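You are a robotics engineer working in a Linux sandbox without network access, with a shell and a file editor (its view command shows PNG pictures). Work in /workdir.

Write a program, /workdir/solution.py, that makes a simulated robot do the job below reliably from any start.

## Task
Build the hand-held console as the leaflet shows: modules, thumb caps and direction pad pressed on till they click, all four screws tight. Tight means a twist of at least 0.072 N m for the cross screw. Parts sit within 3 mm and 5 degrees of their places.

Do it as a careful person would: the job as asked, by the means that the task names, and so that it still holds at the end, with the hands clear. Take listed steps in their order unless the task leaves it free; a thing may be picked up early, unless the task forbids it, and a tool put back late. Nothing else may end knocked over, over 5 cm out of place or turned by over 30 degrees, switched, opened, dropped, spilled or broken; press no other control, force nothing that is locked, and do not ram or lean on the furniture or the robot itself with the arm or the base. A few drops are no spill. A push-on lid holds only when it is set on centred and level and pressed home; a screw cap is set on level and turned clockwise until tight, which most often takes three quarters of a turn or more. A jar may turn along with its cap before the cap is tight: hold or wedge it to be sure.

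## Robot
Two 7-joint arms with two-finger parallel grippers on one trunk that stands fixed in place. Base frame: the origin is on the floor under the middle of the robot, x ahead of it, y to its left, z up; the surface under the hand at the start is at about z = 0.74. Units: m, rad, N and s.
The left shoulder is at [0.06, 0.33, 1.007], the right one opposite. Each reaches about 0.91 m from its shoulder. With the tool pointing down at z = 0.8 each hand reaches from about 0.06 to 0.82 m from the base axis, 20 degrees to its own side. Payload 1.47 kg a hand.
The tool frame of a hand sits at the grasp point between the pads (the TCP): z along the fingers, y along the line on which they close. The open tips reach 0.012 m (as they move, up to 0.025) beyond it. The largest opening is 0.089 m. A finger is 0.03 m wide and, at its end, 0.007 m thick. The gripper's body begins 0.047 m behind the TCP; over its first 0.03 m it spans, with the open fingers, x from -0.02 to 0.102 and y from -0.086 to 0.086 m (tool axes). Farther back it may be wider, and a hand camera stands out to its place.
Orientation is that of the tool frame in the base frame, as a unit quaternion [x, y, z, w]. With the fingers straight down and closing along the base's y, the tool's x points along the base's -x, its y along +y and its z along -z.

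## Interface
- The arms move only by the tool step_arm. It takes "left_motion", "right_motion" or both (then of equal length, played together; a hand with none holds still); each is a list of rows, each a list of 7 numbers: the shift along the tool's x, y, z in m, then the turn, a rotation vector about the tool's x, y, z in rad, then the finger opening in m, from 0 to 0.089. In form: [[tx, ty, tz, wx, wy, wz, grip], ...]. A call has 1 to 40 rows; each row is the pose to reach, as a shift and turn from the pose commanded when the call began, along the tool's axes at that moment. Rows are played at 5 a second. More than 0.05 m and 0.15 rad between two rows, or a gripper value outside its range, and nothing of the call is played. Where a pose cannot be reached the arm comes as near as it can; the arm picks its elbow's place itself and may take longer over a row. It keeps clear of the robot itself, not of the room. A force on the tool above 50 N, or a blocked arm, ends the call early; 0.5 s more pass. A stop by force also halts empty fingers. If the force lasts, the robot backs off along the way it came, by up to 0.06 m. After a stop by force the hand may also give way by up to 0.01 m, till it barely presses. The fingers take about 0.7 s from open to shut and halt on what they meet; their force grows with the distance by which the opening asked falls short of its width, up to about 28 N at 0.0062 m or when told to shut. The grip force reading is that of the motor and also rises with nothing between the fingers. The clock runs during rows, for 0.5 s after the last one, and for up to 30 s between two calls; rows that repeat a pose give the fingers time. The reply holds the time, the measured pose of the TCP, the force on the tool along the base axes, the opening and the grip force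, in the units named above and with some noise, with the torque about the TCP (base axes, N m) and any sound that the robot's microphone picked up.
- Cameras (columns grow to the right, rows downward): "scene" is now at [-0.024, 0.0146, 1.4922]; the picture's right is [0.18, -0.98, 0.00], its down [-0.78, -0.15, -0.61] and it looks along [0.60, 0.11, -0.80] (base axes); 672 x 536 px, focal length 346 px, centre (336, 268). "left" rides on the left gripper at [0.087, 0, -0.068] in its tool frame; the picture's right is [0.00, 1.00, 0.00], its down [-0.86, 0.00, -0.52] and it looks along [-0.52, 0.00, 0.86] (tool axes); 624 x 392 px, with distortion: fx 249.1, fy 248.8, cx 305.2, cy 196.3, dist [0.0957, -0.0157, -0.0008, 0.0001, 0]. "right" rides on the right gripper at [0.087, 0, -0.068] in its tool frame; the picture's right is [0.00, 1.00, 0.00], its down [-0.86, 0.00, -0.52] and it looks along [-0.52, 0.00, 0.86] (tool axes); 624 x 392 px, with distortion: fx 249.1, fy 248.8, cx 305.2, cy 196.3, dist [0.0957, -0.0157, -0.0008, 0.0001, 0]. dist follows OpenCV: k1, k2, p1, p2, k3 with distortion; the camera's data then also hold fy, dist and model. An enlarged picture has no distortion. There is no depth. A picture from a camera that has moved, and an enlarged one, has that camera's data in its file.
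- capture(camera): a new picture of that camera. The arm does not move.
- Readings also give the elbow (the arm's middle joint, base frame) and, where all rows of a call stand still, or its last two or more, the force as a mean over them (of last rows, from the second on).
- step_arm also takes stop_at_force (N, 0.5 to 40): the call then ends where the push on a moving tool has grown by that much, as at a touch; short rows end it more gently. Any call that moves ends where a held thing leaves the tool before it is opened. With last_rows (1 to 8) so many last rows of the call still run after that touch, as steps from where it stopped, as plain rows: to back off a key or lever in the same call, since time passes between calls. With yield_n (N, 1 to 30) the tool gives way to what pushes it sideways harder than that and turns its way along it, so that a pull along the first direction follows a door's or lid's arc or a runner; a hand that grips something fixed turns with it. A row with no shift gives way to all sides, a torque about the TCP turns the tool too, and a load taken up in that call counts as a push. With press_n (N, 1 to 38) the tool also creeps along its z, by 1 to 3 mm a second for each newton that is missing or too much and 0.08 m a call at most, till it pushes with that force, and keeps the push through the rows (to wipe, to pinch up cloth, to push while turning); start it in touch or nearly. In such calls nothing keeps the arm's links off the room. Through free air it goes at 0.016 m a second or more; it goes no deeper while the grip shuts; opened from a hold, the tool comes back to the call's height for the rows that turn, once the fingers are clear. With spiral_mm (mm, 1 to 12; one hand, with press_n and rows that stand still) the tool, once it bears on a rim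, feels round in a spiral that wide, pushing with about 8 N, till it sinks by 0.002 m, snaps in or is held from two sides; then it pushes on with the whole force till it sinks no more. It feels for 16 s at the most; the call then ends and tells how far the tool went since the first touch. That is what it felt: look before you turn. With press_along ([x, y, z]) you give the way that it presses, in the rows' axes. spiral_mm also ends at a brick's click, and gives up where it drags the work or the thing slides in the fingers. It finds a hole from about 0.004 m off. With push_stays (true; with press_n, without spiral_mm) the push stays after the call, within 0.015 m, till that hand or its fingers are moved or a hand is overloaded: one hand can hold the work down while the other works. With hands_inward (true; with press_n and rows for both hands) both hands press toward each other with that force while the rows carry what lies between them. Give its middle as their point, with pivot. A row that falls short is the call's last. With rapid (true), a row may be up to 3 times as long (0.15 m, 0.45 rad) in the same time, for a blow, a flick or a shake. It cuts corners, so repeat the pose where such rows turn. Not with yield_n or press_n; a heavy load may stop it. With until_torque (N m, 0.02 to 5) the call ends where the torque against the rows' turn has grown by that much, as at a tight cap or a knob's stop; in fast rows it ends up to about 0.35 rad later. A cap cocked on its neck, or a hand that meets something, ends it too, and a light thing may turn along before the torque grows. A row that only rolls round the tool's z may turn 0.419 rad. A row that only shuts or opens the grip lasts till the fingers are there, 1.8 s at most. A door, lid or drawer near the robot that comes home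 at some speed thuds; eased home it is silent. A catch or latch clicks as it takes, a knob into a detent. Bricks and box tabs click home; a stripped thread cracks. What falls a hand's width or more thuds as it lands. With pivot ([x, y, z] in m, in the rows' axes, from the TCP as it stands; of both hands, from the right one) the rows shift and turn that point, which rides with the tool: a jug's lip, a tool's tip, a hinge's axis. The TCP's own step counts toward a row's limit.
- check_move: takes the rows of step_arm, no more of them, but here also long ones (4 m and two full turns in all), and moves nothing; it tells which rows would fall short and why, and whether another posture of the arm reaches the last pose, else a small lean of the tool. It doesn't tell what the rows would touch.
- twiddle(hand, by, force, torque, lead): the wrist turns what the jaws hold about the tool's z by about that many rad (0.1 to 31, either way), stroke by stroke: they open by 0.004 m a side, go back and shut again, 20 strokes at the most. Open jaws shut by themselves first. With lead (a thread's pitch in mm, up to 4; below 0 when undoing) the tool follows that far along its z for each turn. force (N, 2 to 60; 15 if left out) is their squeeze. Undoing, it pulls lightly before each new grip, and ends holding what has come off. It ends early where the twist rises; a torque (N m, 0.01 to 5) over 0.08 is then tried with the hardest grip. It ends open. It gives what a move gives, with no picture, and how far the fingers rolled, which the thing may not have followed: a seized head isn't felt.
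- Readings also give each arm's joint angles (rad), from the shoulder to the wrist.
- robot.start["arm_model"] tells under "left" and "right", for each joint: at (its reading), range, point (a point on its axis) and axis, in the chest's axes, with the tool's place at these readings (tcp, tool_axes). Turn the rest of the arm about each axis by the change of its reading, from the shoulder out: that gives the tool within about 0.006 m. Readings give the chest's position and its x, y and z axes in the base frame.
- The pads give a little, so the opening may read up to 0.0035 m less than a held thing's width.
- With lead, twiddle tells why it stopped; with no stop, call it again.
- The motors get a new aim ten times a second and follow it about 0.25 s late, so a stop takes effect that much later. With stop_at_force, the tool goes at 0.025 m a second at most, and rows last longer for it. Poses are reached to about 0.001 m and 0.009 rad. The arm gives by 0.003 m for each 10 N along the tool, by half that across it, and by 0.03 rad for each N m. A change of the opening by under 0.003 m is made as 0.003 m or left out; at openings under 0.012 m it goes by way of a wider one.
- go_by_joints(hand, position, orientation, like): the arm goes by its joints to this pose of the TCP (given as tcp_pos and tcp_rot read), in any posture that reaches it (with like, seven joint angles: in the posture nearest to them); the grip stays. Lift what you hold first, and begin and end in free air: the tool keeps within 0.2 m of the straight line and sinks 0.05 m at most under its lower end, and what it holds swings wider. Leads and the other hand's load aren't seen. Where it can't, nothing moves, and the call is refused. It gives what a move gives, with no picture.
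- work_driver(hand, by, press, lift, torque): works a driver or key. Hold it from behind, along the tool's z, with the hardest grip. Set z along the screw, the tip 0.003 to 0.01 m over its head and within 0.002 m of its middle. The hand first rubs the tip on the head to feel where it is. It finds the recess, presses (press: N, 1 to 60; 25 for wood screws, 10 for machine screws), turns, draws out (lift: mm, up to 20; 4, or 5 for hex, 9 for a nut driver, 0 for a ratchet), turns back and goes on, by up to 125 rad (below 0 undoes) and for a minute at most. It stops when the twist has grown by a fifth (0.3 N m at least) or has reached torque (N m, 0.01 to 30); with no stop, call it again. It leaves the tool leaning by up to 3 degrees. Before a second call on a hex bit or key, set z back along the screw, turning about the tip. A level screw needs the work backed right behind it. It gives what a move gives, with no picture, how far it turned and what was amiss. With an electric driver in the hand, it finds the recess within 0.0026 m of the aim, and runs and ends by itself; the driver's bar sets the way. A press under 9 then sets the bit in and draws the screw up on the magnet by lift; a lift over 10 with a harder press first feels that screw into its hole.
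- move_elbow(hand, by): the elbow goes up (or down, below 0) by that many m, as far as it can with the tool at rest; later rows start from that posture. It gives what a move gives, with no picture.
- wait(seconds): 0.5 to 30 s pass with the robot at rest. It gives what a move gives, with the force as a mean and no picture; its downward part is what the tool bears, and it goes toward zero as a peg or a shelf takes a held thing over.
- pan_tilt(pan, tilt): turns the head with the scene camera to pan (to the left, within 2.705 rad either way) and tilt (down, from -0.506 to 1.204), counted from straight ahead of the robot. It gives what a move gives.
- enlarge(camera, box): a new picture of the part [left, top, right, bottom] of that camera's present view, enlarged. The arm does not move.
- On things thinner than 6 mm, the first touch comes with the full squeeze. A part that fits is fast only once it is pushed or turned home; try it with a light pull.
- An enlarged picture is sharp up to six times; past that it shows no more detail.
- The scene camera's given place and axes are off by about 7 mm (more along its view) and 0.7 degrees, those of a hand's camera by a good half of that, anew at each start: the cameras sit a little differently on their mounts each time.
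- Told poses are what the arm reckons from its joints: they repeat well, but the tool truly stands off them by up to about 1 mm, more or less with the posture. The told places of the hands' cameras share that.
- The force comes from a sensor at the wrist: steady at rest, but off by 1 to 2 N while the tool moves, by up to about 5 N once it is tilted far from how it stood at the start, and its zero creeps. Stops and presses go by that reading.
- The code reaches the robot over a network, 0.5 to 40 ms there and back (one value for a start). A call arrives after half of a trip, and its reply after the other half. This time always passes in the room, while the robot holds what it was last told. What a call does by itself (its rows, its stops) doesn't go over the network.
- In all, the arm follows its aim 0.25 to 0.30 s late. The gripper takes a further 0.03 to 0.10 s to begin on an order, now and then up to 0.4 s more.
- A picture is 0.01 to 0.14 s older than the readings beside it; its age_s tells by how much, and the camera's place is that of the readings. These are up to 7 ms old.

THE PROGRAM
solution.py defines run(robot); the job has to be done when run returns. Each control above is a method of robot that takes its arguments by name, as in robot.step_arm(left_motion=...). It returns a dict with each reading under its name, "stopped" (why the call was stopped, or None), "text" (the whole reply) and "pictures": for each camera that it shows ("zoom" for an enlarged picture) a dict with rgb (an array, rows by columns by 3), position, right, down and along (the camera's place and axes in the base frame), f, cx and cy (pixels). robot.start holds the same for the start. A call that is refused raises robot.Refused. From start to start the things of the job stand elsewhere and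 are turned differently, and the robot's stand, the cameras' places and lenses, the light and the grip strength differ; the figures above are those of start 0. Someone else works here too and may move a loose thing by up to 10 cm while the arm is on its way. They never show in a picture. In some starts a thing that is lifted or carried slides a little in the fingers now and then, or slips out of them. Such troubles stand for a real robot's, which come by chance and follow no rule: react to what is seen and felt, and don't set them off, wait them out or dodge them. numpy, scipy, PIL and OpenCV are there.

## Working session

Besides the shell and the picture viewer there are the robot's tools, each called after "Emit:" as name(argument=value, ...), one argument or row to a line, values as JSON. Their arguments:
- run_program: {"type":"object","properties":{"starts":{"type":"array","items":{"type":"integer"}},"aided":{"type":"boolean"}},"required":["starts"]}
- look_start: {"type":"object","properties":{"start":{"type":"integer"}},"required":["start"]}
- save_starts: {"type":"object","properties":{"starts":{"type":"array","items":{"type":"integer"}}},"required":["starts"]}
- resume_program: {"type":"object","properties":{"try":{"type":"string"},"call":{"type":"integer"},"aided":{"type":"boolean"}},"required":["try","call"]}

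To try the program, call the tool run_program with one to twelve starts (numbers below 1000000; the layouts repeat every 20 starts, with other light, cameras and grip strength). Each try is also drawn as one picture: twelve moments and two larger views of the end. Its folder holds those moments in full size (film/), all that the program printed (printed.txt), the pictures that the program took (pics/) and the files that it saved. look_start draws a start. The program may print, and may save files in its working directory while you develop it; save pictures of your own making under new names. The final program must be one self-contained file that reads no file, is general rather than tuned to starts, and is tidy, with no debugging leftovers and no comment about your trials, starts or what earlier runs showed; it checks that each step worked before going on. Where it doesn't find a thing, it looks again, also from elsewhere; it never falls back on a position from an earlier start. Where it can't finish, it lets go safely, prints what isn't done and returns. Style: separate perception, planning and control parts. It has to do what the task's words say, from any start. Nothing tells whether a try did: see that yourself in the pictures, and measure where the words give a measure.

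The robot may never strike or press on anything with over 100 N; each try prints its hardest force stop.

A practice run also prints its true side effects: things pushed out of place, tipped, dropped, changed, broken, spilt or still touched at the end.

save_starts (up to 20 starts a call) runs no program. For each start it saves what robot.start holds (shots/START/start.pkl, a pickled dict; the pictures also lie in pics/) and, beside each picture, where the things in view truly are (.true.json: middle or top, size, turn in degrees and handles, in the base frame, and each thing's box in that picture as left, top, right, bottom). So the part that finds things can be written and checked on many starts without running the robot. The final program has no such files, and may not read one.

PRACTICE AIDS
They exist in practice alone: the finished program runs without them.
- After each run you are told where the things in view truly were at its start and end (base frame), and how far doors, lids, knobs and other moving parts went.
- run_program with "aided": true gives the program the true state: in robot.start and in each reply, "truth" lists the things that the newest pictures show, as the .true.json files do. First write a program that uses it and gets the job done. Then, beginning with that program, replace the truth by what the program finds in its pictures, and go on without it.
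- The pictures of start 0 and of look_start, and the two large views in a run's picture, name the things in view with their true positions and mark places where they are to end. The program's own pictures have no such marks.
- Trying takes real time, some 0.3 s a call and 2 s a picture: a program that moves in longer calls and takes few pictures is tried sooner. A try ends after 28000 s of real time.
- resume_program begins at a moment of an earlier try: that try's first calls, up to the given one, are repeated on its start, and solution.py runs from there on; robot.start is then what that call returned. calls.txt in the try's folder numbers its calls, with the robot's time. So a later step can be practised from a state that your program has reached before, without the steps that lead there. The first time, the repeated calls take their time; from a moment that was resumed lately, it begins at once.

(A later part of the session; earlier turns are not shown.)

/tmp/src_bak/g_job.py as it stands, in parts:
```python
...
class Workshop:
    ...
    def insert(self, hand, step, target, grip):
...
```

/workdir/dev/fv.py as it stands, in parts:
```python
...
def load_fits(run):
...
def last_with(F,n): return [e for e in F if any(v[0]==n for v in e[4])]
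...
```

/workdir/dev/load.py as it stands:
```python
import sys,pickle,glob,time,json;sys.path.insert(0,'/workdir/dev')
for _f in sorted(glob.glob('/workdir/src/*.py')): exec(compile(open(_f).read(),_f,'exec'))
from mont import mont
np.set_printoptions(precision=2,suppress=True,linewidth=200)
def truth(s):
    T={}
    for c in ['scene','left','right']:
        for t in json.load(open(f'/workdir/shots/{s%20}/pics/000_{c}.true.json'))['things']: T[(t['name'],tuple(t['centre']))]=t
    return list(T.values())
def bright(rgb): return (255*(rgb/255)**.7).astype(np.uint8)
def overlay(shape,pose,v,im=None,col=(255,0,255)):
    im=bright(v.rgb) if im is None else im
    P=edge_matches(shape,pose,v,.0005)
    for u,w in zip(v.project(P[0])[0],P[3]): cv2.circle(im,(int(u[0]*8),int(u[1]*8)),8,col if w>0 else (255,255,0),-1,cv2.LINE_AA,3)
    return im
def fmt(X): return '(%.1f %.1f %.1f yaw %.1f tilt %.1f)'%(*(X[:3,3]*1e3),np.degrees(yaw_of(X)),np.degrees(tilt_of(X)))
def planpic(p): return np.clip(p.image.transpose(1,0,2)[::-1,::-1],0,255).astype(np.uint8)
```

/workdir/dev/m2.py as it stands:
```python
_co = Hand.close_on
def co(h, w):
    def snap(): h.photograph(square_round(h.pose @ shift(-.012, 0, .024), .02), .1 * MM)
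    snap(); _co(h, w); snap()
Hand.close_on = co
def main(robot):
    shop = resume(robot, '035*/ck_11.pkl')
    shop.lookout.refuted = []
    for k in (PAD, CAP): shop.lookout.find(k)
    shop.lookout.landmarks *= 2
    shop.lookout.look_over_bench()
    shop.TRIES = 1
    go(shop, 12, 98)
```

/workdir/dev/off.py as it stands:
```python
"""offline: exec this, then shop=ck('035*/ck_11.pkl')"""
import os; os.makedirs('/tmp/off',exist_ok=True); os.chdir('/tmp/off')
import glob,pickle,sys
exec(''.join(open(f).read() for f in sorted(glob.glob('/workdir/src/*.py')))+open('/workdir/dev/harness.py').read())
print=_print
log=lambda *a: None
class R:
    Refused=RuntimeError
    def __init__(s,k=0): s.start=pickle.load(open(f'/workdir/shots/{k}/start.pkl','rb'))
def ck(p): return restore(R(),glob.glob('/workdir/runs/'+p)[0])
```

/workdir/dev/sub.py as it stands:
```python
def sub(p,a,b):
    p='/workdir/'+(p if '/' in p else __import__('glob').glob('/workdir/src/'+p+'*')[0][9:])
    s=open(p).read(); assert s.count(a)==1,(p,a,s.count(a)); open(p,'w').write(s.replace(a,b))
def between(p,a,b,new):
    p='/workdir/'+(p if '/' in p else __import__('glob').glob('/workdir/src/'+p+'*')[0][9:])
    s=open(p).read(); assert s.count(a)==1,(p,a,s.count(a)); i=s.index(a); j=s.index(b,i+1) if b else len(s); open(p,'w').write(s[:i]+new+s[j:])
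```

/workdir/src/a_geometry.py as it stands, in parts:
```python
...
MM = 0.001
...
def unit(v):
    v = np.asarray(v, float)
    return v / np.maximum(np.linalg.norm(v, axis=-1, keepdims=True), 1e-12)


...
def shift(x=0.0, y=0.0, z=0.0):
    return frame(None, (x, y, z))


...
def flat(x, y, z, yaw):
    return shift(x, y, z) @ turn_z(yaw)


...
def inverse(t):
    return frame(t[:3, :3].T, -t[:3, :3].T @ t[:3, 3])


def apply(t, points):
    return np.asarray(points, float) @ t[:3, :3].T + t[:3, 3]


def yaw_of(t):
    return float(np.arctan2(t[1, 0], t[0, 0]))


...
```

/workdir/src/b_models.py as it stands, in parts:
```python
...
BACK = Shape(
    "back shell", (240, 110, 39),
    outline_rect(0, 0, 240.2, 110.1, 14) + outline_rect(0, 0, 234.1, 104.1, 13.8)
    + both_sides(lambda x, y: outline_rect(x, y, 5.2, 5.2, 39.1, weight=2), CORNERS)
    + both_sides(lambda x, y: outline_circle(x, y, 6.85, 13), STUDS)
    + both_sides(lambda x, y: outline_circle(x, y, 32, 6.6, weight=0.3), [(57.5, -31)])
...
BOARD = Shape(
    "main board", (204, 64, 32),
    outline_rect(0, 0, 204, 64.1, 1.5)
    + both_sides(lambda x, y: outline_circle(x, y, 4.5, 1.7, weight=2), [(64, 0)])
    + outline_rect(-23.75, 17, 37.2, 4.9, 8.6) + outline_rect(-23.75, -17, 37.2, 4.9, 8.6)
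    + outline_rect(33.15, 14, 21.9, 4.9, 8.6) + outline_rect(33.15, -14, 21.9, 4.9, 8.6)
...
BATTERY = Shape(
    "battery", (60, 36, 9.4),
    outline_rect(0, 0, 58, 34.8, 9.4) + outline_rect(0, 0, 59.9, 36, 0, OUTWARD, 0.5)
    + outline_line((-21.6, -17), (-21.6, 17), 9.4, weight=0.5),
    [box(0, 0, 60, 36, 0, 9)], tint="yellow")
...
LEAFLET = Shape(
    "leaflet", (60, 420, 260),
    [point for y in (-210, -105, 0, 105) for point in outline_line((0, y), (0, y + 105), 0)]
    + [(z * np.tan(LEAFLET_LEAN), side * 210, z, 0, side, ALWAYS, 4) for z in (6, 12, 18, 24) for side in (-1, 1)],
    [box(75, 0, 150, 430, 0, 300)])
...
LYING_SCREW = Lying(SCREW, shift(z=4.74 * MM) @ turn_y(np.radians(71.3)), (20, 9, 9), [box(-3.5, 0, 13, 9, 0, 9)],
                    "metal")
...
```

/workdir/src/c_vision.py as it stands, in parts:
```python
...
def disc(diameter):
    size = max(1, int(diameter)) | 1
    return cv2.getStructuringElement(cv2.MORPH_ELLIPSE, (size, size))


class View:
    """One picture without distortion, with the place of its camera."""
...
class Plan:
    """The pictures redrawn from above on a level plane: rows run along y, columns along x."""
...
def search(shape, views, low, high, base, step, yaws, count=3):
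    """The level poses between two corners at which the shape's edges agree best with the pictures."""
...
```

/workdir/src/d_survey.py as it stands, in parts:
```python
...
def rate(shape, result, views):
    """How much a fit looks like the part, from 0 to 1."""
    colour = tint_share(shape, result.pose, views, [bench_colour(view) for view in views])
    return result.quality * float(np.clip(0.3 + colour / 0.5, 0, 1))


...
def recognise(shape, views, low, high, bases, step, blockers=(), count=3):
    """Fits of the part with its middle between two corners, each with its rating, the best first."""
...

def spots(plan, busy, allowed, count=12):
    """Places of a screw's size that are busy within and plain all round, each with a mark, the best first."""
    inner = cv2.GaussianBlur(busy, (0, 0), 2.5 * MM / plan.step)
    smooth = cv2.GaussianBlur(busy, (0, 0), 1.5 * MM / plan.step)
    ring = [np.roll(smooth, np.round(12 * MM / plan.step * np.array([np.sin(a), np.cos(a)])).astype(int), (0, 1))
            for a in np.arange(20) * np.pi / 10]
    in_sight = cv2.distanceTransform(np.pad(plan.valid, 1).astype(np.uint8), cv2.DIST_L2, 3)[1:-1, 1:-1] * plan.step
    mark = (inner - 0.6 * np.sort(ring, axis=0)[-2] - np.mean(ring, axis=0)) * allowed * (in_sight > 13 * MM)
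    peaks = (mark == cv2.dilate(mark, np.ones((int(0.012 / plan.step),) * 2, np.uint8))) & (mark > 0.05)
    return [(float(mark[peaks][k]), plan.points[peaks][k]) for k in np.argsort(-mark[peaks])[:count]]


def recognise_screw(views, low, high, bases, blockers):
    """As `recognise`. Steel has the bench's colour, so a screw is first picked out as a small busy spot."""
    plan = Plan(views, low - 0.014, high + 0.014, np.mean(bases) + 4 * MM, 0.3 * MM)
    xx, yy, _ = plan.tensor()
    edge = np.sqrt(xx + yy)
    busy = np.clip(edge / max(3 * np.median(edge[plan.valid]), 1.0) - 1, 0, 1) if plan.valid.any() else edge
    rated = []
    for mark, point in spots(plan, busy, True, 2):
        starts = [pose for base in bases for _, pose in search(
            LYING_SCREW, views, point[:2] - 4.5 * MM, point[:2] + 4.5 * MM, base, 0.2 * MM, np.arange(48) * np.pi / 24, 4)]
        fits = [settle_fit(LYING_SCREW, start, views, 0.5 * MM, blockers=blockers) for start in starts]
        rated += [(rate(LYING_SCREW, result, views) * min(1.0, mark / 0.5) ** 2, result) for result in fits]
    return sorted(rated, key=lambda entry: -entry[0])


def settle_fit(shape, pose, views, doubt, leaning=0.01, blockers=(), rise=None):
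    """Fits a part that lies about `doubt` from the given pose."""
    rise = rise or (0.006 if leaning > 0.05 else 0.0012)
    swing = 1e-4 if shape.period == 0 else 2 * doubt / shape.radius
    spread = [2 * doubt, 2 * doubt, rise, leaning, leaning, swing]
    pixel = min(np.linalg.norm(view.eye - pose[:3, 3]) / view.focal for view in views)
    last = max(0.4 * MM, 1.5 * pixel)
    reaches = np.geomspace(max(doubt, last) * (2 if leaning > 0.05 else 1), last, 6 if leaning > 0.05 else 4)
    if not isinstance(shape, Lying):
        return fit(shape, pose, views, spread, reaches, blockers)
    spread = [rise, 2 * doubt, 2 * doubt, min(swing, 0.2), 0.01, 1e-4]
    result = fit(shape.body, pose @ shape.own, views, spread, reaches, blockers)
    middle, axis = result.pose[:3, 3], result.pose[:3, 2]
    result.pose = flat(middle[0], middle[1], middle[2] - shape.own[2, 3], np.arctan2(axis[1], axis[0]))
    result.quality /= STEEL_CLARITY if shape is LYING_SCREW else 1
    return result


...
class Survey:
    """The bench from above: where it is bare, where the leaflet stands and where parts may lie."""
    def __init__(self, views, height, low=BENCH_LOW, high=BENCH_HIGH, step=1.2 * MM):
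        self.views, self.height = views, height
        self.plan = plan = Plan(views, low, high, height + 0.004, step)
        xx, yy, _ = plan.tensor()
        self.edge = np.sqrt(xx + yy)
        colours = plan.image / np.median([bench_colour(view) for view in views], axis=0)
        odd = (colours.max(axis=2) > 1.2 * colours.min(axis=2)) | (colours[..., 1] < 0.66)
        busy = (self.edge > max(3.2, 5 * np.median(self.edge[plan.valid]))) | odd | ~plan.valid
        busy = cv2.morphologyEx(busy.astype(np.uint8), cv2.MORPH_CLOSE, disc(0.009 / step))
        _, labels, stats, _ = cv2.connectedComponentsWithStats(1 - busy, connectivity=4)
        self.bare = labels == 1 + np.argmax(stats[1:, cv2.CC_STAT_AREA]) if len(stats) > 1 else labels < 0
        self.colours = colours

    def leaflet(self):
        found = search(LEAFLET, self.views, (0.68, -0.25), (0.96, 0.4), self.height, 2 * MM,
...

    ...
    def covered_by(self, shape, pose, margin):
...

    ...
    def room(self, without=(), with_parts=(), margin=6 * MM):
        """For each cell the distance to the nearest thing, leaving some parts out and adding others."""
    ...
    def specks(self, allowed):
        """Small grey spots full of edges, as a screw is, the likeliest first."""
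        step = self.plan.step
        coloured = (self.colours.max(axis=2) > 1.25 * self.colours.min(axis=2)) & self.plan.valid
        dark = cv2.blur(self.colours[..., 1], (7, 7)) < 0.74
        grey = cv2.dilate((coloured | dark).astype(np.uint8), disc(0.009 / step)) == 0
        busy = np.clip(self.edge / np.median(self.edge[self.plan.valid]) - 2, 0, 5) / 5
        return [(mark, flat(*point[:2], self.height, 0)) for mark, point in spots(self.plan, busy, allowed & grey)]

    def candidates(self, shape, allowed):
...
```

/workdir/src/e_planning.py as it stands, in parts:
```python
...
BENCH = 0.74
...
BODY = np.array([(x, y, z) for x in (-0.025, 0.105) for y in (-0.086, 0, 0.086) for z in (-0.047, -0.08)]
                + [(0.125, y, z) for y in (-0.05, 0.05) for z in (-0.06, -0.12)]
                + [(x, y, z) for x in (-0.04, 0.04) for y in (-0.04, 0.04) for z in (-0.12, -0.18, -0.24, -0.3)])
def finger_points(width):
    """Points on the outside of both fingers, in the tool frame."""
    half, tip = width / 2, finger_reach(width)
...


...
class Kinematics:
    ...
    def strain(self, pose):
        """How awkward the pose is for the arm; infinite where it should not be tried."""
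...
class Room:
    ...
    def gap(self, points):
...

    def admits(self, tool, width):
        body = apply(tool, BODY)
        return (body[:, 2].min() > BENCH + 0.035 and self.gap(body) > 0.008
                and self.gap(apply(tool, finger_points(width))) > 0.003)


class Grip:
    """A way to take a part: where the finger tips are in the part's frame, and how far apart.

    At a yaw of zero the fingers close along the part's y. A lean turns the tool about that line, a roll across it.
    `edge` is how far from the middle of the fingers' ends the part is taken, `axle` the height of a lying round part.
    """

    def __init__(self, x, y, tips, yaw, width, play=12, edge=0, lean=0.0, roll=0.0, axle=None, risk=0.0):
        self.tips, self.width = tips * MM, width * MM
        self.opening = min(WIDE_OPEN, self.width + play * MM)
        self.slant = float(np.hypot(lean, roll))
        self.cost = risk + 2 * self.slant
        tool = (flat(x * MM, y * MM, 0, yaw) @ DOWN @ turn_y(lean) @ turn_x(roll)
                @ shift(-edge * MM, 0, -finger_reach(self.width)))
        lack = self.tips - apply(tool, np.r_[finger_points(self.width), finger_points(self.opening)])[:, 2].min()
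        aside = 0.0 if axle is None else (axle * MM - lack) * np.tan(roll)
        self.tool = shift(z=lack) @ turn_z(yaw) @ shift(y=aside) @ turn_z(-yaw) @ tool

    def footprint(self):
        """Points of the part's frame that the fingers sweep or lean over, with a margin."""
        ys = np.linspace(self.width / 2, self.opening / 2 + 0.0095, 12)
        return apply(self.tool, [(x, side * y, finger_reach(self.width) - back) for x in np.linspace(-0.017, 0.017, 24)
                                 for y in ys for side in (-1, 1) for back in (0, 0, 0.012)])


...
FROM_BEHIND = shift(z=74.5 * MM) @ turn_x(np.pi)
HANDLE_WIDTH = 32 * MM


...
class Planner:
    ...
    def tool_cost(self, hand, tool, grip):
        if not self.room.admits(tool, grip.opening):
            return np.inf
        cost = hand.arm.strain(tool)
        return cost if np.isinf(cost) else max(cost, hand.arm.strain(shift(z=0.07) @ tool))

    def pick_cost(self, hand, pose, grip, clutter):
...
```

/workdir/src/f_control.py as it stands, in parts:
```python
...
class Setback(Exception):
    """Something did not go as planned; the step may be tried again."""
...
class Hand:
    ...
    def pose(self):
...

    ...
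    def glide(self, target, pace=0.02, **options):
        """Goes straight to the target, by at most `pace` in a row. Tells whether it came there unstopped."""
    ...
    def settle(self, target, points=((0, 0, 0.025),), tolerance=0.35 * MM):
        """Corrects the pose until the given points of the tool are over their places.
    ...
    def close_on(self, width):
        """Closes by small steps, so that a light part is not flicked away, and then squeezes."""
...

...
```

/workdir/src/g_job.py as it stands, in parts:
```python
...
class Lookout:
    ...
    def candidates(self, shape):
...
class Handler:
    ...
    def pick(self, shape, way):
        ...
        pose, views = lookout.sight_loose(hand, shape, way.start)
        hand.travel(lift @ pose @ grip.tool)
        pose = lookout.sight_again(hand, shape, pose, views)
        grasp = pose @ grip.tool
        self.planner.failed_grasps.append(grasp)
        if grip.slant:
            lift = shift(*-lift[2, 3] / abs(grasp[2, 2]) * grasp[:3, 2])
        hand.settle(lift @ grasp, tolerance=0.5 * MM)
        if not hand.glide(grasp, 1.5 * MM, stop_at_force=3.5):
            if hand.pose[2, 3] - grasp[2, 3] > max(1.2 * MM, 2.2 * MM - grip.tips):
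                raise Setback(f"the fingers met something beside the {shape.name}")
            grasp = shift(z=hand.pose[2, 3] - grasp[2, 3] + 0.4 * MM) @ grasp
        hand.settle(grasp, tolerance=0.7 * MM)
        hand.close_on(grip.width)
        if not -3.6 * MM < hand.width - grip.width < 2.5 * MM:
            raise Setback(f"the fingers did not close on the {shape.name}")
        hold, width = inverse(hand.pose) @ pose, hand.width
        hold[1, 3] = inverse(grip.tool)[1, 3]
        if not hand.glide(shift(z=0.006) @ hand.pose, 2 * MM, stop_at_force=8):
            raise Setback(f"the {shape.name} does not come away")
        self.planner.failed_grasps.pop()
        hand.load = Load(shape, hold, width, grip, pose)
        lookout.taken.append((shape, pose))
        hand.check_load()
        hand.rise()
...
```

View /workdir/pics/m.png

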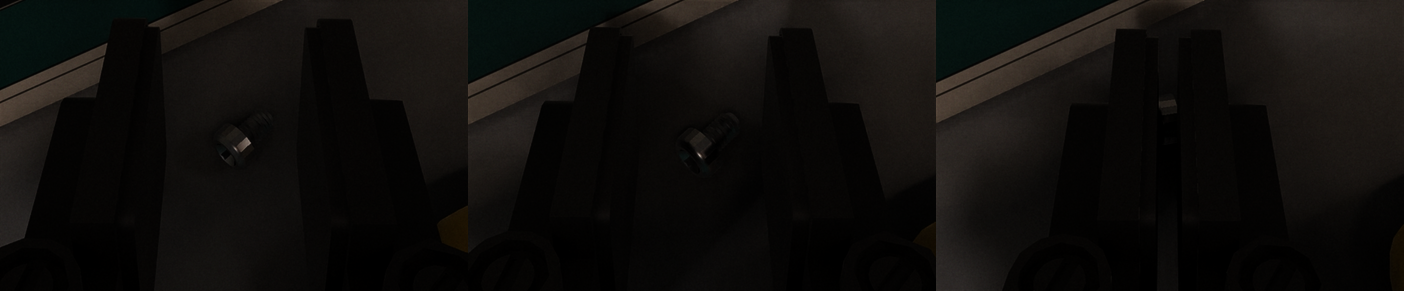

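```bash
cd /workdir; cat > /tmp/e.py <<'EOF'
import sys; sys.path.insert(0,'dev')
from sub import *
between('g_','''        if not hand.glide(grasp, 1.5 * MM, stop_at_force=3.5):''','''        hold, width = inverse(hand.pose)''','''        if hand.glide(grasp, 1.5 * MM, stop_at_force=3.5):
            hand.settle(grasp, tolerance=0.7 * MM)
        elif hand.pose[2, 3] - grasp[2, 3] < max(1.2 * MM, 2.2 * MM - grip.tips):
            hand.glide(shift(z=1 * MM) @ hand.pose)
        else:
            raise Setback(f"the fingers met something beside the {shape.name}")
        hand.close_on(grip.width)
        least = SHANK_WIDTH if shape is LYING_SCREW and grip.slant > 0.2 else grip.width
        if not least - 3.6 * MM < hand.width < grip.width + 2.5 * MM:
            raise Setback(f"the fingers did not close on the {shape.name}")
''')
sub('e_','''HANDLE_WIDTH = 32 * MM
''','''HANDLE_WIDTH, SHANK_WIDTH = 32 * MM, 6 * MM
''')
EOF
python3 /tmp/e.py; sed -i '1,5d' dev/m2.py; sed -i 's/shop.TRIES = 1/shop.TRIES = 3/' dev/m2.py; ./mk m2
```

```text
(no output)
```

Emit:
resume_program(
  try="035_start0",
  call=948,
)

```text
start 0: the program ran to its end; ended at 1245 s after 226 calls; force stops 0; side effects: none; picture: runs/039_start0/film.png
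truly, at the start (base frame, m): beige back shell middle [0.573, 0.107, 0.76], turned -92.0 degrees; silver flat battery middle [0.385, -0.046, 0.745], turned 127.0 degrees; green main board middle [0.687, 0.122, 0.77], turned -90.0 degrees; black screen middle [0.632, 0.345, 0.757], turned -59.0 degrees; teal front shell middle [0.445, 0.411, 0.754], turned -63.0 degrees; round speaker middle [0.665, -0.201, 0.744], turned 134.0 degrees; round speaker middle [0.461, -0.31, 0.744], turned 36.0 degrees; blue processor module middle [0.424, 0.12, 0.747], turned -41.0 degrees; red amplifier module middle [0.542, -0.322, 0.747], turned -96.0 degrees; black thumb cap middle [0.591, -0.218, 0.748], turned -160.0 degrees; black thumb cap middle [0.413, -0.238, 0.748], turned -40.0 degrees; orange direction pad middle [0.518, -0.083, 0.747], turned 12.0 degrees; cross screw middle [0.656, -0.18, 0.744], turned 110.0 degrees; cross screw middle [0.765, -0.036, 0.744], turned -73.0 degrees; cross screw middle [0.606, -0.064, 0.744], turned 72.0 degrees; screw block middle [0.654, -0.085, 0.747], turned -90.0 degrees
truly, at the end (base frame, m): beige back shell middle [0.57, 0.109, 0.76], turned -91.0 degrees; green main board middle [0.574, 0.109, 0.769], turned -91.0 degrees; black screen middle [0.574, 0.109, 0.774], turned -91.0 degrees; teal front shell middle [0.57, 0.109, 0.769], turned -91.0 degrees; blue processor module middle [0.574, 0.133, 0.763], turned -91.0 degrees; black thumb cap middle [0.591, -0.218, 0.748], turned -160.0 degrees; black thumb cap middle [0.413, -0.238, 0.748], turned -40.0 degrees; orange direction pad middle [0.518, -0.083, 0.747], turned 12.0 degrees; cross screw middle [0.527, 0.221, 0.785], turned -48.0 degrees; cross screw middle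 [0.521, 0.0, 0.785], turned -33.0 degrees; cross screw middle [0.613, -0.002, 0.785], turned 77.0 degrees; processor chip middle [0.524, 0.715, 0.749], turned -90.0 degrees; black memory chip middle [0.524, 0.63, 0.745], turned 0.0 degrees; panel trestle middle [0.514, -0.787, 0.755], turned -90.0 degrees
setback: no hand can bring the screw to its place
setback: no screw is to be seen
setback: no screw is to be seen
FAILED 12 fit the screw
```

```bash
cd /workdir; ./lg 039 "to_relay" 32 170 | grep -v "^ head"; grep -n "> pick" -A32 runs/039*/log.txt | grep '  #' | sed -n 9,26p | cut -c1-220
```

```text
> to_relay way inf 
setback: no hand can bring the screw to its place
> take_stock [35s]
> clear_hands [35s]
> look_over_bench [35s]
> find_console [43s]
 track front shell [1005, 1006] (570.8 108.0 754.0 yaw -91.4 tilt 0.1) q0.93 s722 moved [ 0.15 3.11 0.12 2.35 -0.45 -0.64]
> install screw [47s]
> find screw [47s]
> inspect screw (818.4 -120.8 740.0 yaw 0.0) [47s]
 recognise screw [1011, 1012] (794.9 -97.2 739.5 yaw 88.8) q0.54 s35 rating 0.09 moved 
> inspect screw (475.2 120.4 740.0 yaw 0.0) [51s]
> inspect screw (657.6 314.8 740.0 yaw 0.0) [55s]
 recognise screw [1020, 1021] (663.8 318.0 739.9 yaw 127.3) q0.30 s27 rating 0.11 moved 
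> look_over_bench [58s]
> inspect screw (474.0 66.4 740.0 yaw 0.0) [64s]
> inspect screw (400.8 -144.8 740.0 yaw 0.0) [66s]
> inspect screw (546.0 266.8 740.0 yaw 0.0) [70s]
> look_over_bench [73s]
> inspect screw (367.2 124.0 740.0 yaw 0.0) [79s]
> inspect screw (853.2 -138.8 740.0 yaw 0.0) [82s]
> inspect screw (232.8 254.8 740.0 yaw 0.0) [86s]
> look_over_bench [88s]
setback: no screw is to be seen
> take_stock [96s]
> clear_hands [96s]
> look_over_bench [96s]
```

```bash
cd /workdir; cat > /tmp/t.py <<'EOF'
exec(open('/workdir/dev/off.py').read())
from PIL import Image
for p in ('035*/ck_11.pkl','033*/ck_9.pkl'):
    s=ck(p);L=s.lookout;S=L.survey;L.refuted=[];L.landmarks=[]
    sp=Survey.specks
    def f(S,a):
        r=sp(S,a); print([(round(m,2),*np.round(p[:2,3]*1e3).astype(int).tolist()) for m,p in r]); return r
    Survey.specks=f; L.candidates(LYING_SCREW); Survey.specks=sp
    print(np.median(S.edge[S.plan.valid]))
busy=np.clip(S.edge / np.median(S.edge[S.plan.valid]) - 2, 0, 5) / 5
Image.fromarray((255*busy.T[::-1,::-1]).astype(np.uint8)).save('/workdir/pics/m.png')
EOF
python3 /tmp/t.py
```

```text
[(0.23, 854, -142), (0.22, 474, 65), (0.21, 755, -36), (0.2, 810, -118), (0.12, 478, 179), (0.12, 886, -159), (0.11, 836, -133), (0.11, 823, -124), (0.1, 544, 264), (0.09, 398, -146), (0.08, 656, 311), (0.08, 450, 314)]
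0.68720925
[(0.42, 600, -67), (0.33, 650, -181), (0.27, 756, -36), (0.21, 860, -145), (0.16, 833, -130), (0.14, 481, 202), (0.14, 826, -126), (0.12, 476, 65), (0.12, 812, -118), (0.1, 547, 263), (0.1, 889, -163), (0.1, 700, 54)]
0.68754524
```

View /workdir/pics/m.png

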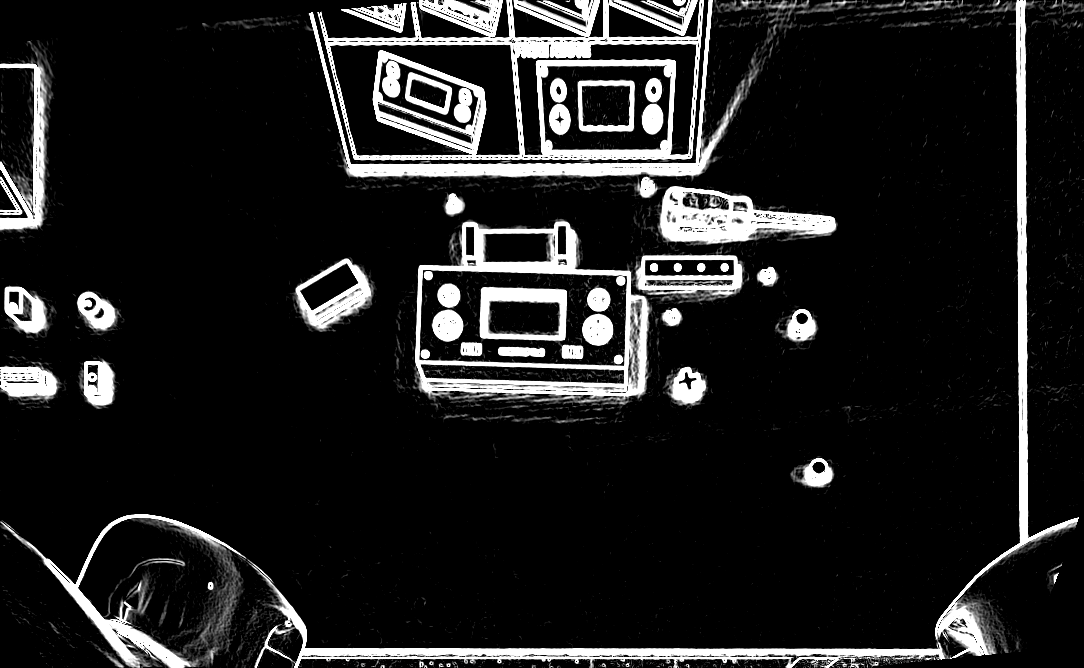

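```bash
cd /workdir; cat > /tmp/t.py <<'EOF'
exec(open('/workdir/dev/off.py').read())
import json
def truth(s):
    T={}
    for c in ['scene','left','right']:
        for t in json.load(open(f'/workdir/shots/{s%20}/pics/000_{c}.true.json'))['things']: T[(t['name'],tuple(t['centre']))]=t
    return list(T.values())
cases=[]
s=ck('033*/ck_9.pkl');S=s.lookout.survey;pts=S.plan.points
def base(S):
    pts=S.plan.points;L=S.leaflet();a=(pts[...,0]<.9)&(pts[...,1]<.6)&(pts[...,1]>-.47)&~S.covered_by(LEAFLET,shift(.02)@L,.012)
    for h in s.hands: a&=np.linalg.norm(np.cross(h.arm.shoulder-S.plan.eye,unit(pts-S.plan.eye)),axis=2)>.165
    return a
cases.append((0,S,base(S)&~S.covered_by(BACK,s.console.pose,0),[(.656,-.18),(.765,-.036),(.606,-.064),(.743,.2)]))
for k in (3,4,5,7,9,10,15,18):
    D=pickle.load(open(f'/workdir/dev/surveys/{k}.pkl','rb'));S=Survey([View(d) for d in D[1:]],.74);T=truth(k);a=base(S)
    for t in T:
        sh={'beige back shell':BACK,'silver flat battery':BATTERY,'green main board':BOARD}.get(t['name'])
        if sh: a&=~S.covered_by(sh,flat(*t['centre'][:2],.74,np.radians(t['yaw'])),.012)
    cases.append((k,S,a,[t['centre'][:2] for t in T if t['name']=='cross screw']))
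for sig,top in ((1.5,6),(1.5,10),(2.5,14)):
  print(sig,top)
  for k,S,a,tr in cases:
    step=S.plan.step
    coloured = (S.colours.max(axis=2) > 1.25 * S.colours.min(axis=2)) & S.plan.valid
    dark = cv2.blur(S.colours[..., 1], (7, 7)) < 0.74
    grey = cv2.dilate((coloured | dark).astype(np.uint8), disc(0.009 / step)) == 0
    detail=np.linalg.norm(S.plan.image-cv2.GaussianBlur(S.plan.image,(0,0),sig),axis=2);m=np.median(detail[S.plan.valid])
    busy=np.clip((detail-3*m)/top,0,1)
    print('  ',k,'%.2f'%m,' '.join('%.2f'%r+('' if min(np.hypot(*(p[:2]-t)) for t in tr)<.028 else 'X') for r,p in spots(S.plan,busy,a&grey)[:7]))
EOF
python3 /tmp/t.py
```

```text
1.5 6
   0 0.49 0.76 0.76 0.75 0.52 0.14X 0.07X 0.05X
   3 1.01 0.79 0.76 0.76 0.73 0.13X 0.12X 0.11X
   4 0.53 0.88 0.85 0.80 0.67 0.22X 0.16X 0.12X
   5 0.58 0.77 0.73 0.70 0.67 0.17X 0.16X 0.14X
   7 0.34 0.67 0.51 0.45 0.41 0.10X 0.06X
   9 0.36 0.82 0.78 0.75 0.67 0.11X 0.06X
   10 0.78 0.78 0.74 0.69 0.41 0.13X 0.12X 0.12X
   15 0.87 0.86 0.81 0.78 0.77 0.17X 0.09X 0.06X
   18 0.35 0.74 0.71 0.69 0.49 0.28X 0.09 0.07X
1.5 10
   0 0.49 0.73 0.73 0.72 0.54 0.14X 0.06X
   3 1.01 0.75 0.75 0.71 0.68 0.19X 0.11X 0.09X
   4 0.53 0.82 0.79 0.72 0.59 0.27X 0.20X 0.15X
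   5 0.58 0.70 0.66 0.65 0.65 0.17X 0.15X 0.14X
   7 0.34 0.66 0.56 0.47 0.46 0.09X 0.08X
   9 0.36 0.78 0.76 0.71 0.66 0.13X 0.12X 0.09X
   10 0.78 0.72 0.70 0.64 0.41 0.15X 0.15X 0.15X
   15 0.87 0.82 0.77 0.74 0.69 0.29X 0.11X 0.10X
   18 0.35 0.69 0.69 0.64 0.54 0.34X 0.11X 0.08X
2.5 14
   0 0.66 0.72 0.66 0.65 0.46 0.07X 0.06X 0.06X
   3 1.38 0.80 0.78 0.75 0.75 0.15X 0.14X 0.13X
   4 0.76 0.81 0.80 0.75 0.75 0.16X 0.14X 0.11X
   5 0.84 0.76 0.70 0.67 0.62 0.16X 0.14X 0.13X
   7 0.52 0.65 0.45 0.42 0.42 0.10X 0.06X 0.06X
   9 0.54 0.73 0.72 0.68 0.61 0.10X 0.07X 0.06X
   10 1.10 0.73 0.73 0.66 0.37 0.09X 0.09X 0.09X
   15 1.21 0.81 0.79 0.77 0.69 0.13X 0.08X 0.08X
   18 0.54 0.72 0.69 0.66 0.49 0.37X 0.12X 0.08X
```

```bash
cd /workdir; cat > /tmp/e.py <<'EOF'
import sys; sys.path.insert(0,'dev')
from sub import *
between('d_','def spots(plan','def settle_fit(','''def spots(plan, allowed, count):
    """Places of a screw's size that are full of detail and plain all round, each with a mark, the best first."""
    detail = np.linalg.norm(plan.image - cv2.GaussianBlur(plan.image, (0, 0), 0.5 * MM / plan.step + 1.1), axis=2)
    busy = np.clip((detail - 3 * np.median(detail[plan.valid])) / 6, 0, 1)
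    inner, smooth = (cv2.GaussianBlur(busy, (0, 0), spread * MM / plan.step) for spread in (2.5, 1.5))
    radius = 10 * MM / plan.step + 1.7
    ring = [np.roll(smooth, np.round(radius * np.array([np.sin(a), np.cos(a)])).astype(int), (0, 1))
            for a in np.arange(20) * np.pi / 10]
    in_sight = cv2.distanceTransform(np.pad(plan.valid, 1).astype(np.uint8), cv2.DIST_L2, 3)[1:-1, 1:-1] > radius + 1
    mark = (inner - 0.6 * np.sort(ring, axis=0)[-2] - np.mean(ring, axis=0)) * allowed * in_sight
    peaks = (mark == cv2.dilate(mark, np.ones((int(0.012 / plan.step),) * 2, np.uint8))) & (mark > 0.1)
    return [(float(mark[peaks][k]), plan.points[peaks][k]) for k in np.argsort(-mark[peaks])[:count]]


def recognise_screw(views, low, high, bases, blockers):
    """As `recognise`. Steel has the bench's colour, so a screw is first picked out as a small busy spot."""
    plan = Plan(views, low - 0.014, high + 0.014, np.mean(bases) + 4 * MM, 0.3 * MM)
    rated = []
    for mark, point in spots(plan, True, 2) if plan.valid.any() else []:
        starts = [pose for base in bases for _, pose in search(
            LYING_SCREW, views, point[:2] - 4.5 * MM, point[:2] + 4.5 * MM, base, 0.2 * MM, np.arange(48) * np.pi / 24, 4)]
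        fits = [settle_fit(LYING_SCREW, start, views, 0.5 * MM, blockers=blockers) for start in starts]
        rated += [(rate(LYING_SCREW, result, views) * min(1.0, mark / 0.35) ** 2, result) for result in fits]
    return sorted(rated, key=lambda entry: -entry[0])


''')
sub('d_','''        busy = np.clip(self.edge / np.median(self.edge[self.plan.valid]) - 2, 0, 5) / 5
        return [(mark, flat(*point[:2], self.height, 0)) for mark, point in spots(self.plan, busy, allowed & grey)]
''','''        return [(mark, flat(*point[:2], self.height, 0)) for mark, point in spots(self.plan, allowed & grey, 8)]
''')
sub('d_','''        self.edge = np.sqrt(xx + yy)
''','''        edge = np.sqrt(xx + yy)
''')
sub('d_','''(self.edge > max(3.2, 5 * np.median(self.edge[plan.valid])))''','''(edge > max(3.2, 5 * np.median(edge[plan.valid])))''')
between('e_','    def admits(self, tool, width):','class Grip:','''    def crowding(self, tool, width):
        """By how much the gripper at this pose comes nearer to the leaflet than it should; infinite on the bench."""
        body = apply(tool, BODY)
        if body[:, 2].min() < BENCH + 0.035:
            return np.inf
        return max(0.0, 0.008 - self.gap(body), 0.003 - self.gap(apply(tool, finger_points(width))))

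    def admits(self, tool, width):
        return self.crowding(tool, width) == 0


''')
sub('e_','''        if not self.room.admits(tool, grip.opening):
            return np.inf
        cost = hand.arm.strain(tool)
        return cost if np.isinf(cost) else max(cost, hand.arm.strain(shift(z=0.07) @ tool))
''','''        crowding = self.room.crowding(tool, grip.opening)
        cost = np.inf if crowding > 0.008 else hand.arm.strain(tool)
        return cost if np.isinf(cost) else 600 * crowding + max(cost, hand.arm.strain(shift(z=0.07) @ tool))
''')
EOF
python3 /tmp/e.py; cat > /tmp/t.py <<'EOF'
import sys; sys.argv=sys.argv[:1]
exec(open('/workdir/dev/fv.py').read())
for run,ns in (('033',(490,510,529,571,630,737,784,813,653,657,678,854,516,792)),('034',(784,812,839,807)),('037',(977,1030,1049))):
  F,views=load_fits(run)
  for n in ns:
    e=last_with(F,n)[0]; vs=views(e); c=e[2][:2,3]
    p=Plan(vs,c-.042,c+.042,.744,.3*MM)
    R=recognise(LYING_SCREW,vs,c-.028,c+.028,[.74],.35*MM)
    print(n,['%.2f'%m for m,_ in spots(p,True,2)],[(round(r,2),round(np.degrees(yaw_of(x.pose)))) for r,x in R[:2]],end=' | ')
EOF
python3 /tmp/t.py
```

```text
490 ['0.69'] [(0.96, -112), (0.55, -14)] | 510 ['0.66'] [(0.67, -110), (0.51, 108)] | 529 ['0.68'] [(1.04, -50), (0.54, -151)] | 571 ['0.73'] [(0.92, 60), (0.47, -61)] | 630 ['0.65'] [(0.8, 106), (0.46, -148)] | 737 ['0.67'] [(0.7, -109), (0.51, 2)] | 784 ['0.70'] [(0.84, -112), (0.58, -118)] | 813 ['0.65'] [(0.85, 106), (0.55, -152)] | 653 [] [] | 657 ['0.15'] [(0.1, 8), (0.09, -89)] | 678 ['0.14', '0.11'] [(0.05, -63), (0.04, -150)] | 854 [] [] | 516 ['0.11'] [(0.02, 180), (0.02, 179)] | 792 [] [] | 784 [] [] | 812 [] [] | 839 [] [] | 807 [] [] | 977 ['0.66', '0.20'] [(0.85, 107), (0.57, -153)] | 1030 [] [] | 1049 ['0.18'] [(0.12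, 90), (0.12, 114)] | 
```

```bash
cd /workdir; ls; wc -l src/*.py dev/*.py
```

```text
__pycache__
dev
lg
mk
pics
runs
shots
solution.py
src
start0
    99 src/a_geometry.py
   273 src/b_models.py
   252 src/c_vision.py
   313 src/d_survey.py
   453 src/e_planning.py
   269 src/f_control.py
   608 src/g_job.py
    15 dev/e1.py
     6 dev/fake.py
    30 dev/fv.py
     8 dev/g1.py
    15 dev/g2.py
    22 dev/g3.py
    10 dev/g4.py
    23 dev/g5.py
    23 dev/g6.py
    84 dev/geo.py
   123 dev/harness.py
    12 dev/k1.py
    19 dev/kin0.py
    59 dev/lib0.py
    17 dev/load.py
     2 dev/m1.py
    38 dev/m10.py
    22 dev/m11.py
    23 dev/m12.py
    12 dev/m13.py
     8 dev/m2.py
     8 dev/m3.py
    23 dev/m4.py
    26 dev/m5.py
    23 dev/m6.py
    32 dev/m7.py
    27 dev/m8.py
    12 dev/m9.py
    13 dev/mont.py
    10 dev/off.py
    45 dev/refine.py
     6 dev/sub.py
     6 dev/t1.py
    14 dev/t2.py
    17 dev/t3.py
     8 dev/t4.py
    23 dev/t5.py
     9 dev/t6.py
    14 dev/t7.py
    17 dev/t8.py
    12 dev/t9.py
     8 dev/x1.py
     9 dev/x10.py
     5 dev/x11.py
     6 dev/x12.py
    22 dev/x2.py
    15 dev/x3.py
     9 dev/x4.py
    27 dev/x5.py
    15 dev/x6.py
    18 dev/x7.py
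     9 dev/x8.py
    12 dev/x9.py
  3338 total
```

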